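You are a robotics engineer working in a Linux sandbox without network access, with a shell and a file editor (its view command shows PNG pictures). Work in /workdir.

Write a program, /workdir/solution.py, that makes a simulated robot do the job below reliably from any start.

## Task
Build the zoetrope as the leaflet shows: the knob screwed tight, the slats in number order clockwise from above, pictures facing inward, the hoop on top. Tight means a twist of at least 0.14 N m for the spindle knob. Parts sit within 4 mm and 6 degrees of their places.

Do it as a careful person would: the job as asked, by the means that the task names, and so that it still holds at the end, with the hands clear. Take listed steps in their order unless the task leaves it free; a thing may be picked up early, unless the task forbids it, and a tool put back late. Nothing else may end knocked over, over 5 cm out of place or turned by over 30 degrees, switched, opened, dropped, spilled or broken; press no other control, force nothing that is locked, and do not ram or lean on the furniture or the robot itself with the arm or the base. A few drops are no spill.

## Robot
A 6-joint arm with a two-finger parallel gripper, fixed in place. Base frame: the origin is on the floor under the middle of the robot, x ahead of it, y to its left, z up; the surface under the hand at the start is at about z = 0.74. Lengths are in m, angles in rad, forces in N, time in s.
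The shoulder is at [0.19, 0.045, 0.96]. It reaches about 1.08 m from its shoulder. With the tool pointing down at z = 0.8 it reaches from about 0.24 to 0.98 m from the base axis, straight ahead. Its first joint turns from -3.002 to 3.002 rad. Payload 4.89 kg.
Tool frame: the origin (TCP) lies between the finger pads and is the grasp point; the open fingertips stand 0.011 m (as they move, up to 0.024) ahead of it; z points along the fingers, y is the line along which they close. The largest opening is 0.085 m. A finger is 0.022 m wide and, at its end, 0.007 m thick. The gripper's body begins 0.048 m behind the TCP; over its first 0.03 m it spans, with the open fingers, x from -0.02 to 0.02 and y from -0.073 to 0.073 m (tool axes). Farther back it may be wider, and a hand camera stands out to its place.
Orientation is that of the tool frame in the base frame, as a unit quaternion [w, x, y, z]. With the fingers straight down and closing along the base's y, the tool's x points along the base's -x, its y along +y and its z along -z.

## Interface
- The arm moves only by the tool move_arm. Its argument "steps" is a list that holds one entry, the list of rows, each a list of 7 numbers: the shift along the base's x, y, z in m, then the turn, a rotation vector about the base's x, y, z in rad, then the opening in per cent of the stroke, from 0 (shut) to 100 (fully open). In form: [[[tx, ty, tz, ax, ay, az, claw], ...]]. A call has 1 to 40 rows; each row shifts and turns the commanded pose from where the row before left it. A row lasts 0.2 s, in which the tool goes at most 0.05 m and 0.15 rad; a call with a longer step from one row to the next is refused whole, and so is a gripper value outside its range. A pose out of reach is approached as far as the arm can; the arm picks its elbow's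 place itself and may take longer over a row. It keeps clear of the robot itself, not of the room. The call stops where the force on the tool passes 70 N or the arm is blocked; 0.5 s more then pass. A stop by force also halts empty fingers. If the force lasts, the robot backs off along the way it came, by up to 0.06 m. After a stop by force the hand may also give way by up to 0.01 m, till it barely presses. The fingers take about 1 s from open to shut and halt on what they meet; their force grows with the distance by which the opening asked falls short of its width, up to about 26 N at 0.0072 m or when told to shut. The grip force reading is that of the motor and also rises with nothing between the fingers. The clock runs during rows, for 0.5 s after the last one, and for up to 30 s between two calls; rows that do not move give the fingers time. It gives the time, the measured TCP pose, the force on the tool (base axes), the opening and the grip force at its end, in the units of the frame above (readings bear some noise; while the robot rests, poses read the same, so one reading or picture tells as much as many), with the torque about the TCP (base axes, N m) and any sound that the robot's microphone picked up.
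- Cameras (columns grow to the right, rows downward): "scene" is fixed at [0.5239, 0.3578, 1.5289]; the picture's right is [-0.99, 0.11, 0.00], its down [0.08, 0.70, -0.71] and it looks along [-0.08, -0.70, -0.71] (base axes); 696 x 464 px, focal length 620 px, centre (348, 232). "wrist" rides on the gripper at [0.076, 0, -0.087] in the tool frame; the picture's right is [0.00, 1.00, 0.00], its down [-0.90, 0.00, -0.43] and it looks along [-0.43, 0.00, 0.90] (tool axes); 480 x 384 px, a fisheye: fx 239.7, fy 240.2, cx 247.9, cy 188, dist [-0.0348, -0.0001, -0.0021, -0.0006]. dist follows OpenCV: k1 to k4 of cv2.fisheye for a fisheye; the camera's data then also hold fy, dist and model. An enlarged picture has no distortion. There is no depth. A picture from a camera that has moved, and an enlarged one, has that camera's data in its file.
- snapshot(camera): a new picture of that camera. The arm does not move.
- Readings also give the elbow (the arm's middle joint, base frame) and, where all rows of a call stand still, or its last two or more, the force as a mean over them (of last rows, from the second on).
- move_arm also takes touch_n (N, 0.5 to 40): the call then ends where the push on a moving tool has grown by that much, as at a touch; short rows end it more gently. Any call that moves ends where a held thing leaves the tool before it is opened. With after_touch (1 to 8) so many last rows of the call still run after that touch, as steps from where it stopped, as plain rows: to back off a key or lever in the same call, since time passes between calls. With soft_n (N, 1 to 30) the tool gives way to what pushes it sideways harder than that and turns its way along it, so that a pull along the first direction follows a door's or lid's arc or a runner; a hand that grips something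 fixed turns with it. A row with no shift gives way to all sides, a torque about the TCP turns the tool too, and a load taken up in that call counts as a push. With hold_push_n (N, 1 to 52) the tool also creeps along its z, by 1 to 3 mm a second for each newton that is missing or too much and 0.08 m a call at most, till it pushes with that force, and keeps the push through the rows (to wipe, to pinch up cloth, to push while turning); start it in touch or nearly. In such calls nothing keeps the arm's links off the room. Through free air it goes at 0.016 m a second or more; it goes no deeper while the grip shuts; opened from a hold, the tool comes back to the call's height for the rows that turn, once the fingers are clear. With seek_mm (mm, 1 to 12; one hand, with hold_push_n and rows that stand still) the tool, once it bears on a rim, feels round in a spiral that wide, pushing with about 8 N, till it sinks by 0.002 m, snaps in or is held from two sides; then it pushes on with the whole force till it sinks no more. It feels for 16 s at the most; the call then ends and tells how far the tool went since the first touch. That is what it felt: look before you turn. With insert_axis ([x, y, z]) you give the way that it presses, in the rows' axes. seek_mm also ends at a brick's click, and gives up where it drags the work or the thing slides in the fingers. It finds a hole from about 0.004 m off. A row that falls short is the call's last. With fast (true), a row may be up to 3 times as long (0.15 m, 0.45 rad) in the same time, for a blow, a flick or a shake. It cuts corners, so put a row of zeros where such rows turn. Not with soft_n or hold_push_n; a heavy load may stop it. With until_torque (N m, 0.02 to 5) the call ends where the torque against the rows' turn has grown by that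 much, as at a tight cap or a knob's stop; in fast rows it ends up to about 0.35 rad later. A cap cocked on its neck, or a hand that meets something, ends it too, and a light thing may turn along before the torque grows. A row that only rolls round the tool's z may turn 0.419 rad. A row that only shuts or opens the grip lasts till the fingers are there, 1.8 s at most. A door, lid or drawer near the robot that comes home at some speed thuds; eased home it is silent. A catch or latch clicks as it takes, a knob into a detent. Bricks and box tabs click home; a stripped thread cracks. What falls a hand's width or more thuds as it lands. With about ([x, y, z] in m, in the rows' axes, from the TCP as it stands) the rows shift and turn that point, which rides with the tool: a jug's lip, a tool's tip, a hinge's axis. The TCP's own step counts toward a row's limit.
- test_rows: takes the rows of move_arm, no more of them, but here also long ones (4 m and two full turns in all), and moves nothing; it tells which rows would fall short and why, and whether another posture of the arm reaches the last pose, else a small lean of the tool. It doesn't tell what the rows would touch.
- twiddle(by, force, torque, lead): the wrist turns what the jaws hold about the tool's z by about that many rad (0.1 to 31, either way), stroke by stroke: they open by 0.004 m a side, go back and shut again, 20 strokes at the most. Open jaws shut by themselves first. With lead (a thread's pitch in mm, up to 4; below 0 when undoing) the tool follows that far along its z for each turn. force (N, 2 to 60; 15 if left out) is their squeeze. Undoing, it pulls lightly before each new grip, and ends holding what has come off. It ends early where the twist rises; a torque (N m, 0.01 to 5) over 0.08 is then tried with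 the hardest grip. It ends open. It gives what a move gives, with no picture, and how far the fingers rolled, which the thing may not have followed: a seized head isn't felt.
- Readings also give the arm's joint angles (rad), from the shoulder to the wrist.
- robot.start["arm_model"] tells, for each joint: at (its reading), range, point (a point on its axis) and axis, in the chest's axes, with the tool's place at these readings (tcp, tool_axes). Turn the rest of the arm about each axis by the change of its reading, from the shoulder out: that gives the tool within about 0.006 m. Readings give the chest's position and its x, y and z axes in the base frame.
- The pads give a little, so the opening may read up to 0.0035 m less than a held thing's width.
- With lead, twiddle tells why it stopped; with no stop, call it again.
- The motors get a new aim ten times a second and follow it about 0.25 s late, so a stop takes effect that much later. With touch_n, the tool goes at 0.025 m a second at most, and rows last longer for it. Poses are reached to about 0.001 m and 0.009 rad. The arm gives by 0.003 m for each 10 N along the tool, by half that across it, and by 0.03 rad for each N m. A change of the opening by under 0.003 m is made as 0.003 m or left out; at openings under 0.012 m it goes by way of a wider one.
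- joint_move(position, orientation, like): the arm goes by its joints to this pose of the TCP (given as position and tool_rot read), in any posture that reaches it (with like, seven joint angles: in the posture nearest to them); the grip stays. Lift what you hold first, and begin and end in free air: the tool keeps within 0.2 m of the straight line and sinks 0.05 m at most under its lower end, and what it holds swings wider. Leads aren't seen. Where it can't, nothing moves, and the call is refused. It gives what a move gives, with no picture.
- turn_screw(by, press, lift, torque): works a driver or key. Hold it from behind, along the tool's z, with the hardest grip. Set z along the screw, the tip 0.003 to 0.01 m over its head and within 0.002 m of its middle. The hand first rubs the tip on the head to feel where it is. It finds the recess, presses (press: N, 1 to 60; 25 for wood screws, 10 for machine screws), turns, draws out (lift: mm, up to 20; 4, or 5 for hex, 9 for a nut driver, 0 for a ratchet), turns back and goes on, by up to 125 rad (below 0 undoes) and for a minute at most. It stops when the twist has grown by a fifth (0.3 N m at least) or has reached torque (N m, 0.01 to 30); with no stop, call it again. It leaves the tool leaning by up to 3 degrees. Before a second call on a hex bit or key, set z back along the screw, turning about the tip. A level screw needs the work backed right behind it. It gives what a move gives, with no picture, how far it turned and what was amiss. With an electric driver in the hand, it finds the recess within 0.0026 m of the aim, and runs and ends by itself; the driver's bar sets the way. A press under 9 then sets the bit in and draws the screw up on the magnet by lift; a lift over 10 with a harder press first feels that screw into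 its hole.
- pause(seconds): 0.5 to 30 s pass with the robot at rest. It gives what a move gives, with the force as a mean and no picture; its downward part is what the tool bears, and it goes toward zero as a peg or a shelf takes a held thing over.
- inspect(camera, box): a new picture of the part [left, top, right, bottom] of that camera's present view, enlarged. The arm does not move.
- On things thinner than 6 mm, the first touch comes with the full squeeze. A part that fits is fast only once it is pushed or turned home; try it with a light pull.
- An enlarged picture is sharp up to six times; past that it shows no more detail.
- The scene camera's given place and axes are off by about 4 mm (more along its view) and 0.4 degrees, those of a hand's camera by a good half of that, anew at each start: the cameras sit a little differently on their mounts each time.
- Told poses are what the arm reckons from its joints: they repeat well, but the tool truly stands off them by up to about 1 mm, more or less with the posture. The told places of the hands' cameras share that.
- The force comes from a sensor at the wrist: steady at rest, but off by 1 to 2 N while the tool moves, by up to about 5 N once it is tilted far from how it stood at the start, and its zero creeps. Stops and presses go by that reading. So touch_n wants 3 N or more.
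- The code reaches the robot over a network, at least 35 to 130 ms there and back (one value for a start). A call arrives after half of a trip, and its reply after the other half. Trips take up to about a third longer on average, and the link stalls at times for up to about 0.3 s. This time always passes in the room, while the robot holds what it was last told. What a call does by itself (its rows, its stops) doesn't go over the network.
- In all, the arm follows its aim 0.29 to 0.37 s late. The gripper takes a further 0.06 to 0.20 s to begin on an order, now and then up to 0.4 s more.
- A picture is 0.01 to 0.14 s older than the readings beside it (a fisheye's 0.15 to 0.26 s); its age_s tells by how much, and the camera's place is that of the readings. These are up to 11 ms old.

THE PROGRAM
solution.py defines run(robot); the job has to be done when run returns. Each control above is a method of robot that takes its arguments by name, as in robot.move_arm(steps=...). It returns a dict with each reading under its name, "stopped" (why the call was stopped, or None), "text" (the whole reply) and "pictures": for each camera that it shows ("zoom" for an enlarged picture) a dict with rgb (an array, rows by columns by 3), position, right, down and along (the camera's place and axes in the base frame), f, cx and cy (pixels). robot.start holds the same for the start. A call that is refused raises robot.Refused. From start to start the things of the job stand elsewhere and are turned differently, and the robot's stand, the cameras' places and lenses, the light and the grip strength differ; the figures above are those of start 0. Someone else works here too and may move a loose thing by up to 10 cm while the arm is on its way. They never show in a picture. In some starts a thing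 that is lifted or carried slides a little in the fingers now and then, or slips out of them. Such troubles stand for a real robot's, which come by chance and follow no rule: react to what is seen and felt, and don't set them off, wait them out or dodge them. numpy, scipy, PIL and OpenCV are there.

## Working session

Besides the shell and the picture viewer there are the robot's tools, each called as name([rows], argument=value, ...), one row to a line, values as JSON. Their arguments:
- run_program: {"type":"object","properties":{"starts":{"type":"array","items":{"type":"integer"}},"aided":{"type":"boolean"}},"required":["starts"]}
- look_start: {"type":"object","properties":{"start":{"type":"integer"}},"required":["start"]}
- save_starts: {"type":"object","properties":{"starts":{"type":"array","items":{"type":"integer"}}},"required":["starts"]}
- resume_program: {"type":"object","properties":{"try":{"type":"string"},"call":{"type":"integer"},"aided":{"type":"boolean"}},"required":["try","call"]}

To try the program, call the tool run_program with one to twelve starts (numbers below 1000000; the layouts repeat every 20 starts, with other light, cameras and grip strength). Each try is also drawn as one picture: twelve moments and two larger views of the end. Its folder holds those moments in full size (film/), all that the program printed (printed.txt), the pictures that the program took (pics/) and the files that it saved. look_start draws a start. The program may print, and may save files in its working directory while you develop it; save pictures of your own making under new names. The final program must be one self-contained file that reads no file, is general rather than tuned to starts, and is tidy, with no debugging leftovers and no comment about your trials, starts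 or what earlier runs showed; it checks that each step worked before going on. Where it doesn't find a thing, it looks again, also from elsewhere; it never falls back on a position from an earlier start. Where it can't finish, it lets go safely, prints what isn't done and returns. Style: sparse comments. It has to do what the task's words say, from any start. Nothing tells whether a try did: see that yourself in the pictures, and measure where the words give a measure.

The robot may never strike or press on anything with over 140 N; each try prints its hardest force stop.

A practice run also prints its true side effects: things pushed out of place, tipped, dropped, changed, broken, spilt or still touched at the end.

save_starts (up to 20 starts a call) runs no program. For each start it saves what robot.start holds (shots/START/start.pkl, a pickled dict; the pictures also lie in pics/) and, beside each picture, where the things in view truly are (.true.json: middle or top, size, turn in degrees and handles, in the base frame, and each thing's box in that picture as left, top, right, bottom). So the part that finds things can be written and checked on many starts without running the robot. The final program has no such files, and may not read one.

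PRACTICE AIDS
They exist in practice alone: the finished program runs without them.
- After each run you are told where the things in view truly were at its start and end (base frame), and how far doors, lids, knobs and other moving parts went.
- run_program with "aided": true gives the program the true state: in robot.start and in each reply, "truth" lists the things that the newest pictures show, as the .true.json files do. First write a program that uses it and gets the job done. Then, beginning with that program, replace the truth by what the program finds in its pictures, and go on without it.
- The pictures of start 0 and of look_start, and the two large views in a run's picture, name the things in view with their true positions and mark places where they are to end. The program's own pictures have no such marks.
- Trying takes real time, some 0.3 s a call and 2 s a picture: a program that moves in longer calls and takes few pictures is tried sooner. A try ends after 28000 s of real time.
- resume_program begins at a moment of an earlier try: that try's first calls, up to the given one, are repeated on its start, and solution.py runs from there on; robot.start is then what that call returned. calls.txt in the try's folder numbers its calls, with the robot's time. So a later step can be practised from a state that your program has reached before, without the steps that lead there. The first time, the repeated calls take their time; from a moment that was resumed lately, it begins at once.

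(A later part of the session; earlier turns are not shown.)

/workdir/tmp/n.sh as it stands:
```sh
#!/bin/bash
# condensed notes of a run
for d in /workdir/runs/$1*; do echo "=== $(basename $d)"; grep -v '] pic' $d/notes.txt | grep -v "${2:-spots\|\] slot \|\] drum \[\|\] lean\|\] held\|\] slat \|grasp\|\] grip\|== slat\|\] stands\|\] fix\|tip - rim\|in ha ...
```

resume_program(try="042_start129", call=188, aided=true)

```text
start 129: the program ran to its end; ended at 1691 s after 1350 calls; force stops 0; side effects: none; picture: runs/044_start129/film.png
truly, at the start (base frame, m): wooden column middle [0.499, -0.441, 0.763], turned 103.0 degrees; brass collar middle [0.624, -0.247, 0.752], turned -70.0 degrees; ball bearing middle [0.614, -0.408, 0.744], turned -8.0 degrees; drum floor middle [0.439, -0.24, 0.762], turned 49.0 degrees; brass collar middle [0.196, -0.37, 0.744], turned 76.0 degrees; picture slat middle [0.134, -0.762, 0.793], turned -132.0 degrees; picture slat middle [0.122, -0.692, 0.793], turned -132.0 degrees; picture slat middle [0.074, -0.829, 0.793], turned -132.0 degrees; picture slat middle [0.003, -0.826, 0.793], turned -132.0 degrees; picture slat middle [0.063, -0.759, 0.793], turned -132.0 degrees; picture slat middle [0.104, -0.796, 0.793], turned -132.0 degrees; picture slat middle [0.152, -0.658, 0.793], turned -132.0 degrees; picture slat middle [0.163, -0.728, 0.793], turned -132.0 degrees; picture slat middle [0.033, -0.793, 0.793], turned -132.0 degrees; picture slat middle [0.044, -0.863, 0.793], turned -132.0 degrees; picture slat middle [0.092, -0.725, 0.793], turned -132.0 degrees
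truly, at the end (base frame, m): brass collar middle [0.26, -0.481, 0.838], turned -77.0 degrees; drum floor middle [0.26, -0.48, 0.819], turned 3.0 degrees; picture slat middle [0.135, -0.763, 0.793], turned -131.0 degrees; picture slat middle [0.439, -0.239, 0.75], turned -120.0 degrees; picture slat middle [0.193, -0.446, 0.854], turned 63.0 degrees; picture slat middle [0.529, -0.239, 0.752], turned -105.0 degrees; picture slat middle [0.193, -0.417, 0.785], turned 47.0 degrees; picture slat middle [0.293, -0.416, 0.854], turned -27.0 degrees; picture slat middle [0.322, -0.44, 0.854], turned -57.0 degrees; picture slat middle [0.334, -0.477, 0.854], turned -87.0 degrees; picture slat middle [0.326, -0.514, 0.854], turned -117.0 degrees; picture slat middle [0.301, -0.542, 0.854], turned -147.0 degrees; picture slat middle [0.264, -0.554, 0.854], turned -177.0 degrees; picture slat middle [0.226, -0.546, 0.854], turned 154.0 degrees; top hoop middle [-0.084, -0.632, 0.755], turned -55.0 degrees; spindle knob middle [0.261, -0.481, 0.858], turned 135.0 degrees
Trouble with slat 1: it is not to be seen
Trouble with slat 1: it is not to be seen
Trouble with slat 1: the arm cannot look there
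Trouble with slat 1: it is not to be seen
Trouble with slat 1: the arm cannot look there
Trouble with slat 1: it is not to be seen
Trouble with slat 2: dropped on purpose
Trouble with slat 2: no free place of the rack is in reach
Trouble with slat 4: dropped on purpose
Trouble with slat 4: no free place of the rack is in reach
Trouble with slat 5: dropped on purpose
Trouble with slat 5: the fingers met something
Trouble with slat 5: the fingers met something
Trouble with slat 5: the fingers met something
Trouble with slat 5: the fingers met something
Trouble with slat 5: the fingers met something
Trouble with the full round of slats: it is not to be seen
Trouble with the full round of slats: it is not to be seen
Trouble with the full round of slats: the arm cannot look there
Trouble with the full round of slats: it is not to be seen
Trouble with the full round of slats: it is not to be seen
Trouble with the full round of slats: it is not to be seen
Not done: the full round of slats
```

```bash
cd /workdir; head -5 runs/044_start129/printed.txt; tmp/n.sh 044_start129 'spots\|\] slot\|\] held\|\] drum \[\|\] lean\|stands\|insert\|count' | awk '/== slat 6/{exit} {print}' | cut -c1-90 | head -130
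```

```text
Trouble with slat 1: it is not to be seen
Trouble with slat 1: it is not to be seen
Trouble with slat 1: the arm cannot look there
Trouble with slat 1: it is not to be seen
Trouble with slat 1: the arm cannot look there
=== 044_start129
0,0 == slat 1 239
9,3 loose [ 0.0932 -0.5027 0.7529] [-0.001 0.984 -0.176] 0.08
37,10 TROUBLE it is not to be seen
39,10 == slat 1 324
48,13 loose [ 0.1017 -0.5093 0.744 ] [0.005 0.997 0.071] 0.06
76,20 TROUBLE it is not to be seen
78,20 == slat 1 401
87,23 loose [ 0.0809 -0.4911 0.7442] [-0.001 0.997 -0.08 ] 0.06
145,26 TROUBLE the arm cannot look there
147,26 == slat 1 436
156,29 loose [ 0.1017 -0.5092 0.7443] [0.004 0.997 0.081] 0.05
184,36 TROUBLE it is not to be seen
186,36 == slat 1 514
195,39 loose [ 0.0778 -0.4883 0.7443] [ 0.01 0.997 -0.081] 0.07
247,42 TROUBLE the arm cannot look there
249,42 == slat 1 554
251,42 ASTRAY [ 1.3 1.4 -0.8] {'fast': True}
259,45 loose [ 0.0902 -0.4998 0.7524] [ 0.006 -0.982 -0.191] 0.06
287,52 loose [ 0.0737 -0.8291 0.8048] [ 0.001 0.053 -0.999] 0.26
289,52 ASTRAY [-2.1 -0.6 0.2] {'fast': True}
297,55 loose [ 0.2833 -0.2565 0.7829] [ 0.074 -0.418 -0.906] 0.12
307,58 loose [ 0.5713 -0.5493 0.7864] [-0.132 0.431 -0.893] 0.25
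307,58 TROUBLE it is not to be seen
309,58 == slat 2 660
315,60 slat 2 [ 0.1214 -0.6903 0.748 ] 1.0 0.89 [-0.1 0.2]
322,60 grip 0.0039 [ 0.3 -0.3 -0.2] [-0.5 1.2 0.2]
326,60 TROUBLE dropped on purpose
329,60 == slat 2 681
335,62 slat 2 [ 0.123 -0.6892 0.748 ] 0.41 0.26 [ 0.4 -0.3]
341,64 loose [ 0.1503 -0.5014 0.746 ] [ 0.105 -0.992 0.07 ] 0.6
343,64 pose 2.46 lean 0.1 crowd 0.0 [ 0.134 -0.515 0.766]
347,64 grip 0.034 [ 0.9 -0.2 -0.5] [0.4 1.5 1.1]
352,64 pose -0.97 lean 0.03 crowd 0.0 [ 0.455 -0.249 0.771]
363,66 loose [ 0.4378 -0.2389 0.7502] [-0.013 -1. -0.009] 0.87
421,66 pose 2.04 lean 0.03 crowd 0.0 [ 0.403 -0.219 0.771]
421,66 TROUBLE no free place of the rack is in reach
423,66 == slat 3 724
429,68 slat 3 [ 0.0738 -0.8283 0.748 ] 1.0 0.92 [ 0.3 -0.3]
436,68 grip 0.0039 [ 0.2 1.5 -0.4] [-0.5 1.3 0.2]
452,70 == slat 4 757
455,71 slat 4 [ 0.0026 -0.8257 0.748 ] 1.0 0.9 [0. 0.2]
462,71 grip 0.0039 [ 0.3 1.2 -0.1] [-0.4 1.1 0.6]
466,71 TROUBLE dropped on purpose
469,71 == slat 4 777
475,73 slat 4 [ 0.003 -0.8261 0.748 ] 0.36 0.11 [ 0.2 -0.3]
481,75 loose [ 0.1136 -0.5089 0.7591] [-1. 0.025 -0.005] 0.1
490,78 loose [ 0.1051 -0.5518 0.7491] [-0.006 -0.99 -0.144] 0.57
492,78 pose 2.28 lean -0.19 crowd 0.0 [ 0.125 -0.522 0.767]
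496,78 grip 0.034 [-0.1 0.7 -1.9] [1.1 1.6 4.6]
501,78 pose -0.71 lean -0.33 crowd 0.0 [ 0.496 -0.231 0.772]
512,80 loose [ 0.5278 -0.2391 0.7521] [-0.083 -0.996 0.016] 0.74
716,80 pose 2.05 lean 0.04 crowd 0.0 [ 0.49 -0.228 0.774]
716,80 TROUBLE no free place of the rack is in reach
718,80 == slat 5 840
724,82 slat 5 [ 0.0623 -0.7581 0.748 ] 1.0 0.87 [ 0.2 -0.1]
731,82 grip 0.0039 [-0.2 0.1 -0.4] [0. 1.4 0.1]
737,82 TROUBLE dropped on purpose
740,82 == slat 5 863
746,84 slat 5 [ 0.0625 -0.7586 0.748 ] 0.36 0.13 [ 0.2 -0.5]
752,86 loose [ 0.1946 -0.4182 0.7859] [-0.001 -0.037 0.999] 0.72
758,86 met [ -0.2 0.6 -10.8] [0.4 1. 1.6] [-0.17, 0.01, -0.03]
758,86 TROUBLE the fingers met something
760,86 == slat 5 881
769,89 loose [ 0.1929 -0.4165 0.7897] [-0.003 -0.001 1. ] 0.65
775,89 met [-0.5 0.1 -6.3] [0.2 0.8 0.9] [-0.2, 0.0, -0.04]
775,89 TROUBLE the fingers met something
777,89 == slat 5 897
786,92 loose [ 0.193 -0.4163 0.7891] [-0.002 0. 1. ] 0.73
792,92 met [-0.6 0.1 -6.7] [0. 0.4 1.6] [-0.16, -0.01, -0.05]
792,92 TROUBLE the fingers met something
794,92 == slat 5 913
803,95 loose [ 0.1927 -0.4163 0.7893] [-0. 0. 1.] 0.69
809,95 met [ 0.2 -1.1 -6.4] [-0.1 0.9 2. ] [-0.12, -0.04, -0.01]
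809,95 TROUBLE the fingers met something
811,95 == slat 5 929
820,98 loose [ 0.1929 -0.4164 0.7894] [-0.001 -0. 1. ] 0.74
826,98 met [ 0.4 0.7 -6.3] [0.1 1.2 1.7] [-0.15, -0.01, 0.0]
826,98 TROUBLE the fingers met something
```

View /workdir/runs/044_start129/film.png

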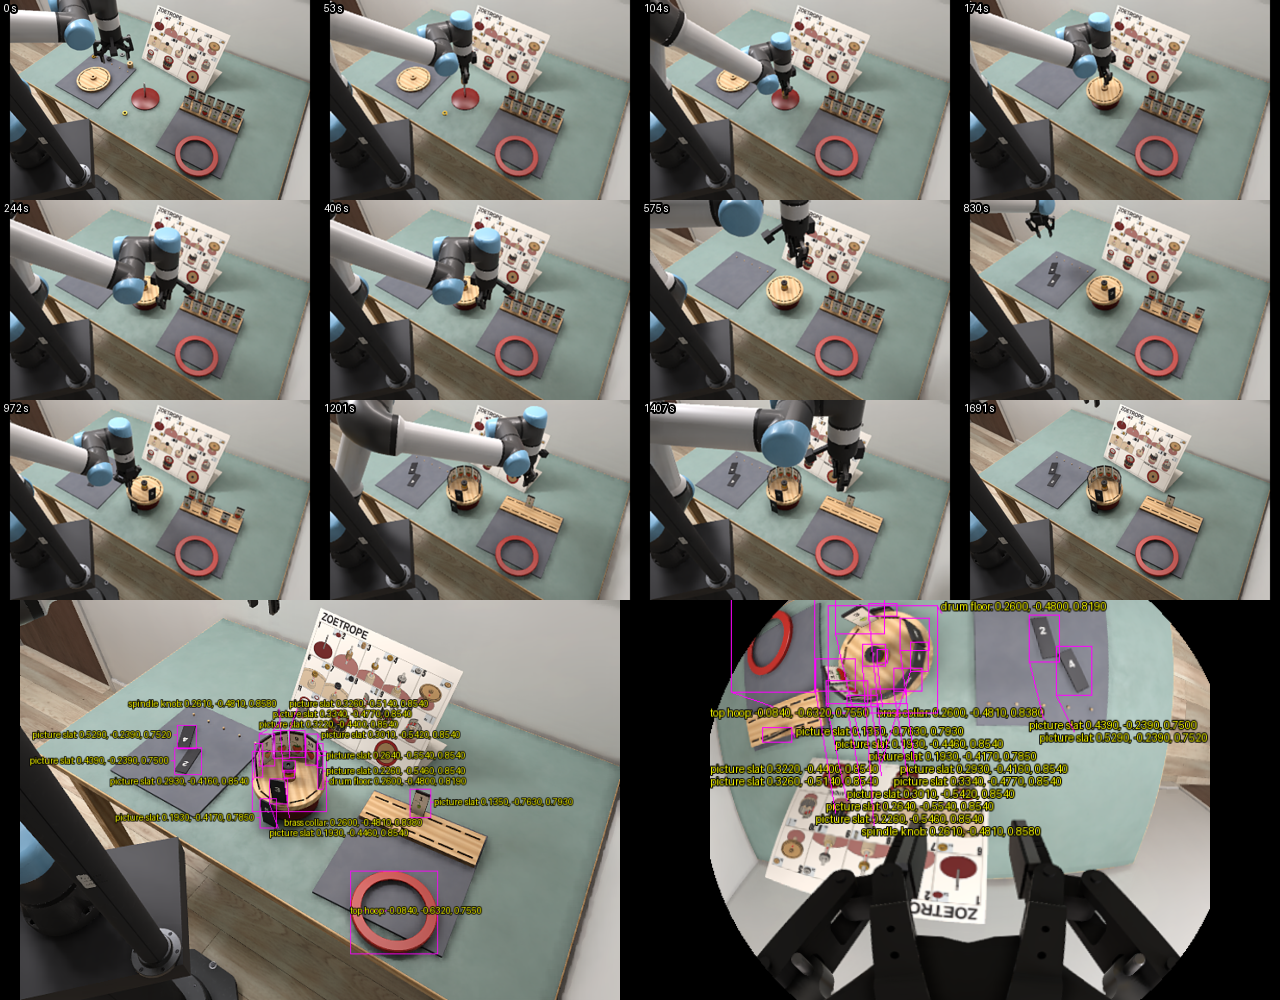

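```bash
cd /workdir; wc -l src/*.py; cat src/job.py
```

```text
   291 src/core.py
    31 src/dev.py
    24 src/e1.py
    32 src/e2.py
    18 src/e3.py
    38 src/e4.py
    53 src/e5.py
    38 src/e6.py
     7 src/e7.py
    25 src/e8.py
    13 src/e9.py
    46 src/explib.py
  1022 src/job.py
    37 src/vis0.py
   582 src/vision.py
     1 src/x.py
    31 src/x_drop.py
    23 src/x_drop2.py
    18 src/x_drop3.py
    20 src/x_hoop.py
    12 src/x_t.py
  2362 total


# Points on the hand, its camera and the wrist, in the tool frame.
HAND = np.array([[x, s * y, z] for s in (1, -1) for x, y, z in (
    (0, 0.025, 0.01), (0.015, 0.05, -0.02), (-0.015, 0.05, -0.02), (0.02, 0.073, -0.05), (-0.02, 0.073, -0.05),
    (0.02, 0.02, -0.05), (-0.02, 0.02, -0.05), (-0.04, 0.02, -0.08), (0.07, 0.025, -0.06), (0.095, 0.005, -0.06), (0.12, 0.025, -0.06),
    (0.04, 0.04, -0.18), (-0.04, 0.04, -0.18), (0.06, 0.04, -0.26), (-0.06, 0.04, -0.26))])
# The same more densely, with the fingers shut: layers from back to front and to both sides.
SHUT_HAND = np.array([[x, y, z] for back, front, side, z in (
    (-0.02, 0.02, 0.035, -0.03), (-0.02, 0.02, 0.06, -0.06), (0.06, 0.12, 0.025, -0.06), (-0.04, 0.04, 0.06, -0.085), (-0.04, 0.1, 0.04, -0.13))
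    for x, y in product(np.linspace(back, front, 4), np.linspace(-side, side, 5))])
SURVEY, OVER_ALL, OVER_SLATS, OVER_SPINDLE, CLOSE_UP = 1.15, 1.06, 1.01, 0.95, 0.87
MOST_LEAN = 1.15
KNOB_START, KNOB_TIGHT, TWIST = 0.8505, 0.843, 0.2
NUDGES = 0.001 * np.array([(0, 0), (0, 0), (0, 0.6), (0, -0.6), (1, 0), (-1, 0), (0, 1.2), (0, -1.2), (2, 0), (-2, 0)])

Spot = namedtuple("Spot", "place costs examined")


def known_spot(place, kind):
    return Spot(place, {k: 0 if k is kind else np.inf for k in LOOKS}, True)


class Job:
    def __init__(self, robot):
        self.robot, self.arm = robot, Arm(robot)
        self.fix, self.dice = np.zeros(6), np.random.default_rng(0)
        self.base = self.drum = self.hoop = self.rack = self.side = self.spare = self.grounds = None
        self.taken = self.held_width = self.yaw = None
        self.spots, self.tall = [], np.zeros((0, 3))
        self.places, self.strays, self.standing, self.unsure = {}, {}, set(), False

    # Moving and looking

    def things(self):
        """What stands about, as upright cylinders: x, y, radius and top."""
        things = [[*spot.place[:2], 0.02, 0.78] for spot in self.spots] + [[*point[:2], 0.03, 1.02] for point in self.tall]
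        things += [[*self.base[:2], 0.025, SPINDLE_TIP + 0.01], [*self.drum[:2], DRUM_RADIUS + 0.012, self.drum[2] + 0.005]]
        things += [[*slot_place(self.drum, self.yaw, k)[0][:2], 0.027, SLAT_TOP + 0.01] for k in self.standing]
        if self.rack:
            things += [[*rack_place(*self.rack, i)[:2], 0.03, RACK_TOP + 0.088 * (i in self.places.values())] for i in range(12)]
            things += [[*point[:2], 0.016, MAT + 0.02] for point in circle(self.hoop, 0.077, n=24)[0]]
        return np.array(things)

    def depths(self, points):
        """How deep these points are in the things that stand about, or in the table, from 0 to 1."""
        things = np.vstack([self.things(), [0, 0, 9, MAT + 0.005]])
        inside = things[:, 2] - np.linalg.norm(points[..., None, :2] - things[:, :2], axis=-1)
        return np.clip(np.minimum(inside, things[:, 3] - points[..., 2:]), 0, 0.03).max(-1) / 0.03

    def crowding(self, p, R):
        """How much the hand and the wrist would be in the way of things at this pose."""
        return self.depths(np.vstack([p + HAND @ R.T, p - 0.242 * R[:, 2] + 0.1 * self.arm.link(p, R) - 0.07 * UP])).sum()

    def move(self, *poses, **options):
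        if not self.arm.go(*poses, **options):
            raise Trouble(self.arm.reply["stopped"] or "the arm fell short")

    def way_up(self, height):
        """The plumb pose to rise to, aside from the robot's body where that is in the way."""
        p, R = self.arm.aim
        aside = heading(self.arm.shoulder(p, R) + np.pi / 2)
        poses = [(at_height(p + shift * aside, max(p[2], height)), plumb(R)) for shift in (0, 0.05, 0.1)]
        return next((pose for pose in poses if self.arm.reaches(pose)), poses[-1])

    def route(self, p, R, height):
        """Up, across and down to the pose, if need be round the robot's body and with the hand plumb; None if there is no way."""
        start, turned = self.arm.aim
        if any(self.crowding(at_height(start + s * (p - start), height), R) > 0.1 for s in np.linspace(0.1, 0.9, 9)):
            height = max(height, OVER_ALL if apart(start, p) > 0.05 else 0)
        first, last = at_height(start, max(start[2], height)), at_height(p, max(p[2], height))
        sweep = wrap(bearing_of(last) - bearing_of(first))

        def corner(share, like, R):
            back = turn((share - 1) * sweep * UP)
            return at_height(apart(like, [0, 0]) * heading(bearing_of(first) + share * sweep), max(first[2], last[2])), back @ R

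        def carriages():
            yield [(first, turned)] * int(first[2] > start[2]), R, [(last, R)]
            yield [self.way_up(height)], plumb(R), [(last, plumb(R)), (at_height(p, min(last[2], p[2] + 0.07)), R)]

        for rise, across, fall in carriages():
            for corners in ([], [(0.5, first), (1, first)], [(0, last), (0.5, last)]):
                poses = rise + [corner(*way, across) for way in corners] + fall * int(last[2] > p[2]) + [(p, R)]
                if self.arm.reaches(*poses):
                    return poses

    def can_approach(self, p, R, height):
        poses = self.route(p - 0.035 * R[:, 2], R, height)
        return bool(poses) and self.arm.reaches(*poses, (p, R))

    def travel(self, p, R, height=OVER_SPINDLE, **options):
        poses = self.route(p, R, height)
        if poses is None:
            raise Trouble("the arm finds no way there")
        self.move(*poses, **{"step": 0.048 if self.taken else 0.08, **options})

    def look(self, *points):
        return View(hand_picture(self.arm, np.vstack(points)), self.fix)

    def overlook(self, place, radius, height=SURVEY):
        """A picture of a place, from as nearly above it as the arm gets."""
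        yaw = bearing_of(place)
        for shift in (0, 0.06, 0.12, 0.2, 0.3, 0.45):
            p = at_height(place + shift * unit(self.base - place), height)
            R = down(yaw, -np.arctan2(max(0, (place - p) @ heading(yaw)), height - place[2] + 0.1))
            poses = self.route(p, R, OVER_SPINDLE)
            if poses:
                self.move(*poses, step=0.08, rest=True)
                return self.look(around(place, radius))
        raise Trouble("the arm cannot look there")

    def stereo(self, place, radius, height, yaws, back=0.0):
        """Pictures of a place, looking along the first two of these directions that the arm can take."""
        views = []
        for yaw in yaws:
            poses = self.route(at_height(place - back * heading(yaw), height), down(yaw), height)
            if poses:
                self.move(*poses, step=0.08, rest=True, opening=0.045)
                views.append(self.look(around(place, radius)))
            if len(views) == 2:
                return views
        raise Trouble("the arm cannot look there")

    def table_axes(self):
        """Along the table toward the drum floor's mat, and across it away from the robot."""
        out = unit(np.cross(self.side, UP))
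        return unit(self.side * [1, 1, 0]), out * np.sign(out @ self.base)

    def tile(self, i, j):
        along, out = self.table_axes()
        return at_height(self.base + (0.03 + 0.33 * i) * along + (0.22 * j - 0.05) * out, MAT + 0.004)

    def tiles(self, near):
        grid = [self.tile(i, j) for i in range(-1, 3) for j in range(-1, 3)]
        return sorted((p for p in grid if 0.3 < apart(p, [0, 0]) < 0.95), key=lambda p: apart(p, near))

    # Gripping

    def take(self, p, R, opening, width, height=OVER_SPINDLE, deeper=0.0):
        """Grips at the pose, or as much deeper as there is room, and lifts a little; gives the pose of the grip."""
        arm = self.arm
        self.travel(p - 0.035 * R[:, 2], R, height, opening=opening)
        if not arm.feel(p + deeper * R[:, 2], R, 5) and (p - arm.p) @ R[:, 2] > 0.003:
            note('met', np.round((arm.p - p) @ R * 1e3, 1), arm.force, arm.reply['wrist_torque'])  #DEV
            raise Trouble("the fingers met something")
        arm.grip(0)
        self.taken = p, R, opening
        note('grip', arm.width, np.round((arm.p - p) * 1e3, 1), np.round(arm.force, 1))  #DEV
        if abs(arm.width - width + 0.0005) > min(0.003, width / 2):
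            raise Trouble("the fingers did not close on it as they should")
        self.held_width = arm.width
        gripped = arm.p, arm.R
        self.move((p + 0.02 * UP, R), step=0.007)
        return gripped

    def check_held(self):
        if self.arm.width < max(0.002, self.held_width - 0.004):
            raise Trouble("it has left the fingers")

    def lower(self, p, R, slack):
        """Lowers what is held to the pose's height, feeling round for the way on where it is stopped; False if it stays short."""
        arm = self.arm
        for _ in range(3):
            arm.feel(at_height(arm.aim[0], p[2]), R, 5)
            note('lower', np.round((arm.p - p) @ R * 1e3, 1), round(yaw_and_tilt(R)[0], 1))  #DEV
            self.check_held()
            if arm.p[2] > p[2] + slack:
                arm.seek(8, 4)
                note('seek', np.round((arm.p - p) @ R * 1e3, 1), np.round(arm.force, 1))  #DEV
                self.check_held()
            if arm.p[2] < p[2] + slack:
                return True
        return False

    def line_up(self, point, target, axes=np.eye(3), within=(0.0004, 0.0004)):
        """Makes up for the arm's small misses, till a point that rides with the tool stands over the target."""
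        arm = self.arm
        for _ in range(4):
            error = (target - arm.p - arm.R @ point) * [1, 1, 0]
            if np.all(np.abs(error @ axes)[:2] <= within):
                return
            self.move((arm.aim[0] + error, arm.aim[1]), step=0.005)

    def release(self, rise):
        arm = self.arm
        arm.grip(self.taken[2])
        self.taken = None
        self.move((arm.aim[0] + rise * UP, arm.aim[1]), step=0.02, rest=True)

    def let_go(self):
        """Puts what is still held back where it was, and lifts the hand clear."""
        arm = self.arm
        self.unsure = True
        if self.taken and arm.width > 0.002 and np.linalg.norm(arm.p - self.taken[0]) > 0.01:
            p, R, _ = self.taken
            poses = self.route(p + 0.02 * UP, R, OVER_ALL) or self.route(p + 0.02 * UP, R, OVER_SPINDLE)
            if poses and arm.go(*poses):
                arm.feel(p, R, 4)
        if self.taken:
            arm.grip(self.taken[2])
        self.taken = None
        clear = at_height(arm.p, max(arm.p[2], OVER_SPINDLE)), arm.R
        arm.go(clear if arm.reaches(clear) else self.way_up(OVER_SPINDLE), step=0.03)

    # Finding things

    def find_large(self, view, near, half):
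        """The base, the drum floor and the hoop, as far as this picture shows them."""
        bases = find_round(view, near, half, redness, [(BASE_RADIUS, 0.3)])
        hoops = find_round(view, near, half, redness, [(0.086, 0.3), (0.063, -0.3)])
        drums = [find_drum(view, at_height(p, MAT + DRUM_THICK), 0.02) for p in find_round(view, near, half, woodness, [(DRUM_RADIUS, 0.2)])[:6]]
        return bases[:1], [drum[0] for drum in drums if drum[3] > 0.6][:1], hoops[:1]

    def get_bearings(self):
        arm, ahead = self.arm, np.array([0.35, -0.2, TABLE])
        found = self.find_large(View(self.robot.snapshot(camera="scene")["pictures"]["scene"]), ahead, 0.8)
        for way in (-0.2, -0.8, -1.4, 0.4):
            if all(found):
                break
            self.base = self.drum = at_height(0.5 * heading(way), TABLE)
            for view in (self.overlook(at_height(0.65 * heading(way), TABLE), 0.35),
                         View(self.robot.snapshot(camera="scene")["pictures"]["scene"])):
                found = [old or new for old, new in zip(found, self.find_large(view, ahead, 0.8))]
        if not all(found):
            raise Trouble("the base, the drum floor and the hoop are not all to be seen")
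        self.base, self.drum, self.hoop = (f[0] for f in found)
        self.side = self.drum - self.base
        arm.claw = 50.0
        tiles = [self.tile(i, j) for i, j in ((0, 0), (0, 1), (1, 1), (1, 0))]
        views = [self.overlook(tile, 0.26) for tile in tiles]
        self.grounds = ground_tones(views[0], at_height(self.base, TABLE), views[-1], at_height(self.drum, MAT))
        for tile, view in zip(tiles, views):
            self.survey(tile, view)
        self.calibrate()

    def sight_drum(self):
        """Finds the loose drum floor from close above: its middle, axis and a slot's direction."""
        axis = UP
        for tile in [None, self.drum] + self.tiles(self.drum):
            if tile is not None:
                view = self.overlook(tile, 0.26)
                drums = (find_fallen_drum(view, p) for p in find_round(view, tile, 0.3, woodness, [(DRUM_RADIUS, 0.2)])[:3])
                drum = next((drum for drum in drums if drum[3] > 0.55), None)
                if not drum:
                    continue
                self.drum, axis = drum[:2]
            *pose, share = find_drum(self.overlook(self.drum, 0.1, self.drum[2] + 0.13), self.drum, 0.016, axis)
            note('drum', np.round(pose[0], 4), np.round(pose[1], 3), round(share, 2))  #DEV
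            if share > 0.6:
                self.drum = pose[0]
                return pose
        raise Trouble("the drum floor is not to be seen")

    def sight_base(self):
        """The middle of the base's rim, where it was or round about, and the picture that shows it, if one does."""
        for wide in (False, True):
            for near in self.find_large(self.overlook(self.base, 0.26), self.base, 0.3)[0] if wide else [self.base]:
                view, rim = self.overlook(near, 0.095, OVER_SPINDLE), at_height(near, BASE_RIM)
                rim += search([view], lambda _: circle(rim, BASE_RADIUS), 0.02, 0.002)[1]
                rim, _, share = fit_circle([view], rim, UP, BASE_RADIUS, [0.005, 0.005, 0.008, FIXED, FIXED], (12, 6, 3, 2))
                note('base', np.round((rim - self.base) * 1e3, 1), round(share, 2))  #DEV
                if share > 0.5:
                    return rim, view
        return self.base, None

    def follow_base(self):
        """After trouble, allows that the base was moved, as long as the drum floor does not hide it."""
        if self.unsure and apart(self.base, self.drum) > 0.01:
            rim = self.sight_base()[0]
            if apart(rim, self.base) > 0.002:
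                self.base = at_height(rim, BASE_RIM)

    def calibrate(self):
        """Finds how the hand camera sits on its mount, from the drum floor's slots and the base's rim."""
        self.fix = np.zeros(6)
< truncated lines 300-773 >
... fingertip(0)]
                clashes = (self.depths(p + np.vstack([[0, 0, 0], ways[best]])[:, None] + SHUT_HAND @ R.T) ** 2).sum(-1)
                cost, i, clash = min((5 * clash - 30 * room[i] + self.arm.strain(p + ways[i], R), i, clash)
                                     for i, clash in zip(best, clashes[0] + clashes[1:]))
                yield cost - back[2] + self.dice.uniform(0, 0.3), p, R, ways[i], clash

    def drag_out(self, foot, axes):
        """Draws a slat into the open; gives about where it then is."""
        arm = self.arm
        p, R, way, clash = self.best_pose(sorted(self.drags(foot, axes), key=lambda drag: drag[0])[:100], OVER_SPINDLE)
        if self.places and clash > 0.4 and apart(p, self.drum) > 0.075:
            raise Blocked("the other slats hem it in")
        self.travel(p - 0.035 * R[:, 2], R, opening=0)
        arm.feel(p - 0.008 * UP, R, 4, 0.003)
        note('drag', np.round((arm.p - p) * 1e3, 1), np.round(arm.force, 1), np.round(way, 3), round(clash, 2))  #DEV
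        arm.send(arm.still(3) + arm.rows([(arm.aim[0] + way, R)], 0.005, 0.1), hold_push_n=5, insert_axis=[0, 0, -1])
        note('dragged', np.round((arm.p - p) * 1e3, 1), np.round(arm.force, 1))  #DEV
        self.move((arm.p + 0.03 * UP, R), step=0.01)
        return slat_box(foot, axes)[0] + 0.7 * way

    def stand_up(self, k):
        """Finds a slat that is not in the rack and gets it to stand; gives its foot and axes."""
        others = [place for j, place in self.strays.items() if j != k and j not in self.standing]
        spare = max([self.spare, *around(self.spare, 0.09)], key=lambda p: min([0.085] + [apart(p, place) for place in others]))
        barred = False
        for _ in range(5):
            foot, axes = self.seek_slat(k)
            if axes[2, 2] > 0.95:
                return foot, axes
            i = int(abs(axes[2, 0]) > 0.7)
            grasps = [] if barred else list(self.fallen_grasps(foot, axes, i))
            if not grasps:
                self.strays[k], barred = self.drag_out(foot, axes), False
                continue
            p, R = self.best_pose(grasps, OVER_SPINDLE)
            parks = self.can_park(((foot - p) @ R, R.T @ axes))
            if not parks and i == 0 and apart(self.strays[k], spare) < 0.005:
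                raise Blocked("no free place of the rack is in reach")
            try:
                p, R = self.take(p, R, SLAT[i] + 0.007, SLAT[i], deeper=0.004)
            except Trouble:
                self.let_go()
                barred = True
                continue
            aside = p + 0.025 * UP + 0.04 * unit((p - self.drum) * [1, 1, 0]), R
            if apart(p, self.drum) < 0.18 and foot[2] < DRUM_FACE - 0.01 and self.arm.reaches(aside):
                self.move(aside, step=0.015)
            grip = (foot - p) @ R * [1, 0, 1], R.T @ axes
            if parks:
                return self.park(k, grip)
            self.lay_down(grip, spare)
            self.strays[k] = spare
        raise Trouble("it cannot be stood up")

    def slat_pose(self, grip, angle, out, over):
        """The pose that holds a slat by the drum, so far out from its slots and over its face; grip is its foot and axes in the tool frame."""
        R = slat_axes(angle + np.pi) @ grip[1].T
        return self.drum + (SLOT_CIRCLE + out) * heading(angle) + over * UP - R @ grip[0], R

    def take_slat(self, k):
        foot, axes = self.sight_slat(k)
        angle = self.yaw - k * np.pi / 6
        for lean, flip in [(lean, flip) for lean in (0, 0.2, -0.2, 0.35, -0.35, 0.5, -0.5) for flip in (0, np.pi)]:
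            R = axes @ down(flip, lean)
            p = foot + (SLAT[2] - 0.012) * axes[:, 2] - 0.012 * R[:, 2]
            grip = (foot - p) @ R, R.T @ axes
            rolls = [self.arm.wrist(*self.slat_pose(grip, angle + d, 0, 0)) for d in (-0.1, 0.2, 0.5, 0.8)]
            poses = np.abs(rolls).max() < WRIST_RANGE and self.route(p + 0.1 * UP, R, OVER_SPINDLE)
            if poses and self.arm.reaches(*poses, (p, R)):
                break
        else:
            raise Trouble("it is out of reach")
        self.move(*poses, step=0.08, opening=0.02)
        p1, R1 = self.take(p, R, 0.02, SLAT[1], 0)
        self.move((p + 0.1 * UP, R), step=0.03)
        note('lean', lean, round(flip))  #DEV
        return (foot - p1) @ R1 * [1, 0, 1] + [0, grip[0][1], 0], grip[1]

    def bring_slat(self, grip, angle):
        """Carries the slat out by the rack's front to the side of the drum; over the drum only where that is in the way."""
        start, turned = self.arm.aim
        p, R = self.slat_pose(grip, angle, 0.035, 0.025)
        ahead = (start - self.rack[0]) @ heading(self.rack[1])
        if abs(ahead) < 0.05 and apart(start, self.rack[0]) < 0.15:
            start = start + (0.075 - ahead) * heading(self.rack[1])
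        if min(apart(start + s * (p - start), self.drum) for s in np.linspace(0, 0.9, 10)) < 0.1:
            start = at_height(start, p[2] + 0.075)
        self.move((start, turned), (at_height(p, max(start[2], p[2])), R), (p, R))

    def face_slot(self, k, grip):
        """Holds the slat beside its slot and sights both in one picture: the grip anew, and the slat's due foot and axes."""
        arm = self.arm
        for _ in range(3):
            self.move(self.slat_pose(grip, self.yaw - k * np.pi / 6, 0.01, 0.02), step=0.02, rest=True)
            self.check_held()
            foot, axes = arm.p + arm.R @ grip[0], arm.R @ grip[1]
            view = self.look(around(self.drum + 0.03 * unit((foot - self.drum) * [1, 1, 0]), 0.07))
            foot, axes, share = fit_held_slat(view, foot, axes)
            if share > 0.5:
                grip = (foot - arm.p) @ arm.R, arm.R.T @ axes
            boxes = [slat_box(*slot_place(self.drum, self.yaw, j)) for j in self.standing]
            boxes += [slat_box(foot, axes), (self.drum + 0.018 * UP, np.eye(3), np.array([0.017, 0.017, 0.02])), *self.fingers()]
            centre, yaw, slot, found = sight_slot(view, self.drum, self.yaw, k, boxes)
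            note('drum', np.round((centre - self.drum) * 1e3, 2), round(wrap(yaw - self.yaw), 3))  #DEV
            if found > 0.5:
                near, self.yaw, self.drum = abs(yaw - self.yaw) < 0.08, yaw, at_height((self.drum + centre) / 2, DRUM_FACE)
                if near:
                    return grip, slot, slot_place(centre, yaw, k)[1]
        raise Trouble("its slot is not clear")

    def insert(self, grip, sight):
        """Lines the slat's foot up just over the slot that sight(grip) finds and lowers it in; where it lands beside, looks again."""
        arm = self.arm
        for across, inward in NUDGES:
            grip, slot, upright = sight(grip)
            over, R = slot + upright @ [across, inward, SLOT_DEEP + 0.003], upright @ grip[1].T
            self.move((over + 0.012 * UP - R @ grip[0], R))
            arm.feel(over - R @ grip[0], R, 4)
            self.line_up(grip[0], over, upright, (0.0005, 0.0003))
            was = (arm.p + arm.R @ grip[0] - slot) @ upright  #DEV
            arm.feel(arm.aim[0] + (slot[2] + 0.0015 - (arm.p + arm.R @ grip[0])[2]) * UP, R, 4, 0.002)
            short = (arm.p + arm.R @ grip[0] - slot)[2]
            note('insert', np.round(was * 1e3, 2), np.round((arm.p + arm.R @ grip[0] - slot) @ upright * 1e3, 2), np.round(arm.force, 1))  #DEV
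            self.check_held()
            if short < 0.004:
                return slot, upright
            self.move((arm.p + 0.015 * UP, R), step=0.01)
            if short > 0.009:
                grip = grip[0] - (short - 0.0075) * grip[1][:, 2], grip[1]
        raise Trouble("it does not go into its slot")

    def turn_drum(self, angle):
        """Turns the drum by the slat that the fingers still hold."""
        p, R = self.arm.aim
        turns = [turn(a * UP) for a in np.linspace(0, angle, int(abs(angle) / 0.08) + 2)[1:]]
        self.move(*[(self.drum + T @ (p - self.drum), T @ R) for T in turns])
        self.yaw += angle

    def set_slat(self, k):
        if self.unsure:
            self.count_slats()
        if k in self.standing:
            return
        try:
            grip = self.take_slat(k)
            self.bring_slat(grip, self.yaw - k * np.pi / 6)
            self.insert(grip, partial(self.face_slot, k))
        finally:
            if self.taken:
                self.strays[k] = self.taken[0] if self.arm.width > 0.002 else self.arm.p
        self.places.pop(k, None)
        self.taken = self.arm.p, self.arm.R, self.taken[2]
        if (k + 1) % 12 not in self.standing:
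            self.turn_drum(np.clip(wrap(self.station() - self.yaw + (k + 1) * np.pi / 6), 0, 0.8))
        self.release(0.05)
        foot, axes = slot_place(self.drum, self.yaw, k)
        proud, share = fit_standing_slat(self.look(around(foot + SLAT[2] * UP, 0.03)), foot, axes)
        if share < 0.4 or proud > 0.005:
            raise Trouble("it is not seen to stand in its slot")
        self.standing.add(k)

    def count_slats(self):
        """Looks which slots hold a slat, allowing that the drum has turned."""
        way = bearing_of(self.drum)
        self.travel(at_height(self.drum + CAMERA_AT[0] * heading(way), 1.05), down(way), rest=True, opening=STROKE)
        yaw, filled = standing_slats(self.look(around(at_height(self.drum, SLAT_TOP), 0.1)), self.drum)
        due = np.array([k in self.standing for k in range(12)])
        turns = yaw - np.arange(12) * np.pi / 6
        best = max(range(12), key=lambda j: np.roll(filled, -j) @ due - 0.1 * abs(wrap(turns[j] - self.yaw)))
        note('count', filled * 1, round(wrap(turns[best] - self.yaw), 3))  #DEV
        self.yaw, self.standing = turns[best], set(np.flatnonzero(np.roll(filled, -best)))
        self.places = {k: place for k, place in self.places.items() if k not in self.standing}
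        self.unsure = False

    def complete_slats(self):
        """Counts the slats in the drum and sets those that had to be left."""
        self.count_slats()
        for k in range(12):
            self.set_slat(k)

    # The hoop

    def sight_hoop(self):
        for tile in [None, self.hoop] + self.tiles(self.hoop):
            if tile is not None:
                hoops = self.find_large(self.overlook(tile, 0.26), tile, 0.3)[2]
                if not hoops:
                    continue
                self.hoop = hoops[0]
            view, top = self.overlook(self.hoop, 0.12, 0.97), at_height(self.hoop, MAT + HOOP_HEIGHT)
            top += search([view], lambda _: join(circle(top, HOOP_OUTER), circle(top, HOOP_INNER)), 0.03, 0.002)[1]
            top, axis, share = fit_circle([view], top, UP, HOOP_OUTER, [0.005, 0.005, 0.004, 0.02, 0.02], (8, 4, 2, 2))
            note('hoop', top, np.round(axis, 3), round(share, 2))  #DEV
            if share > 0.6:
                self.hoop = top
                return top, axis
        raise Trouble("the hoop is not to be seen")

    def hoop_on_drum(self):
        """The top and the axis of the hoop if it is on the slats."""
        due = at_height(self.drum, SLAT_TOP + HOOP_LID)
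        views = self.stereo(due, 0.11, due[2] + 0.16, bearing_of(due) + np.array([1.3, -1.3, 0]))
        top = due + search(views, lambda _: circle(due, HOOP_OUTER), 0.02, 0.002)[1]
        top, axis, share = fit_circle(views, top, UP, HOOP_OUTER, [0.005, 0.005, 0.005, 0.05, 0.05], (16, 8, 4, 2, 2))
        note('hoop on', np.round((top - due) * 1e3, 1), np.round(axis, 3), round(share, 2))  #DEV
        return (top, axis) if share > 0.5 else None

    def lay_hoop(self, top, axis):
        arm, wall, seat = self.arm, HOOP_OUTER - HOOP_INNER, SLAT_TOP + HOOP_LID
        self.hoop, frame = top, turn(swing(UP, axis))
        options = []
        for angle, side in product(np.arange(12) * np.pi / 6, (1, -1)):
            p = top + frame @ ((HOOP_OUTER - wall / 2) * heading(angle) + (fingertip(wall) + 0.0015 - HOOP_HEIGHT) * UP)
            options.append((-min(0.15, apart(p, self.rack[0])) * 5 - 5 * p[2], p, frame @ down(angle + side * np.pi / 2)))
        grip = self.in_hand(top, axis, self.take(*self.best_pose(options, OVER_SPINDLE), wall + 0.018, wall))
        self.base = at_height(self.drum, BASE_RIM)
        yaw = self.carry_over(grip, seat + 0.035, seat)
        top, axis = self.in_room(grip)
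        view = self.look(around(top, 0.095))
        top, axis, share = fit_circle([view], top, axis, HOOP_OUTER, [0.004, 0.004, 0.004, 0.05, 0.05], (20, 10, 5, 3, 2))
        note('in hand', np.round((self.in_hand(top, axis)[0] - grip[0]) * 1e3, 1), np.round(axis @ self.arm.R - grip[1], 3), round(share, 2))  #DEV
        if share > 0.35:
            grip = self.in_hand(top, axis)
        self.move(self.over_spindle(grip, yaw, seat + 0.016), rest=True)
        self.line_up(grip[0], self.drum)
        arm.feel(arm.aim[0] - 0.0155 * UP, arm.aim[1], 4, 0.003)
        note('hoop down', np.round((self.in_room(grip)[0] - at_height(self.base, seat)) * 1e3, 1), np.round(arm.force, 1))  #DEV
        self.release(0.04)

    def set_hoop(self):
        found = self.unsure and self.hoop_on_drum()
        for _ in range(3):
            self.lay_hoop(*(found or self.sight_hoop()))
            found = self.hoop_on_drum()
            if found and apart(found[0], self.drum) < 0.0028 and found[0][2] < SLAT_TOP + HOOP_LID + 0.0025 and found[1][2] > np.cos(0.03):
                return
        raise Trouble("it does not sit on the slats")


def run(robot):
    job = Job(robot)
    slats = [(f"slat {k + 1}", partial(job.set_slat, k)) for k in range(12)]
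    steps = [("finding the parts", job.get_bearings),
             ("the column", partial(job.stack_ring, COLUMN, 0.7575)),
             ("the lower collar", partial(job.stack_ring, COLLAR, 0.7875)),
             ("the bearing", partial(job.stack_ring, BEARING, 0.7955)),
             ("the drum floor", job.stack_drum),
             ("the upper collar", partial(job.stack_ring, COLLAR, 0.834)),
             ("the knob", job.tighten_knob),
             ("reading the slats' numbers", job.read_rack),
             *slats,
             ("the full round of slats", job.complete_slats),
             ("the hoop", job.set_hoop)]
    steps, slats = dev_steps(job, steps, slats)  #DEV
    for i, (name, step) in enumerate(steps):
        can_wait = (name, step) in slats
        for _ in range(6):
            try:
                note('==', name, round(job.arm.reply['clock']))  #DEV
                step()
                job.unsure = False
                break
            except (Trouble, robot.Refused) as trouble:
                print(f"Trouble with {name}: {trouble}")
                note('TROUBLE', trouble)  #DEV
                job.let_go()
                if can_wait and isinstance(trouble, Blocked):
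                    break
        else:
            if not can_wait:
                print("Not done:", ", ".join(name for name, _ in steps[i:]))
                return
    print("The zoetrope is built.")
```

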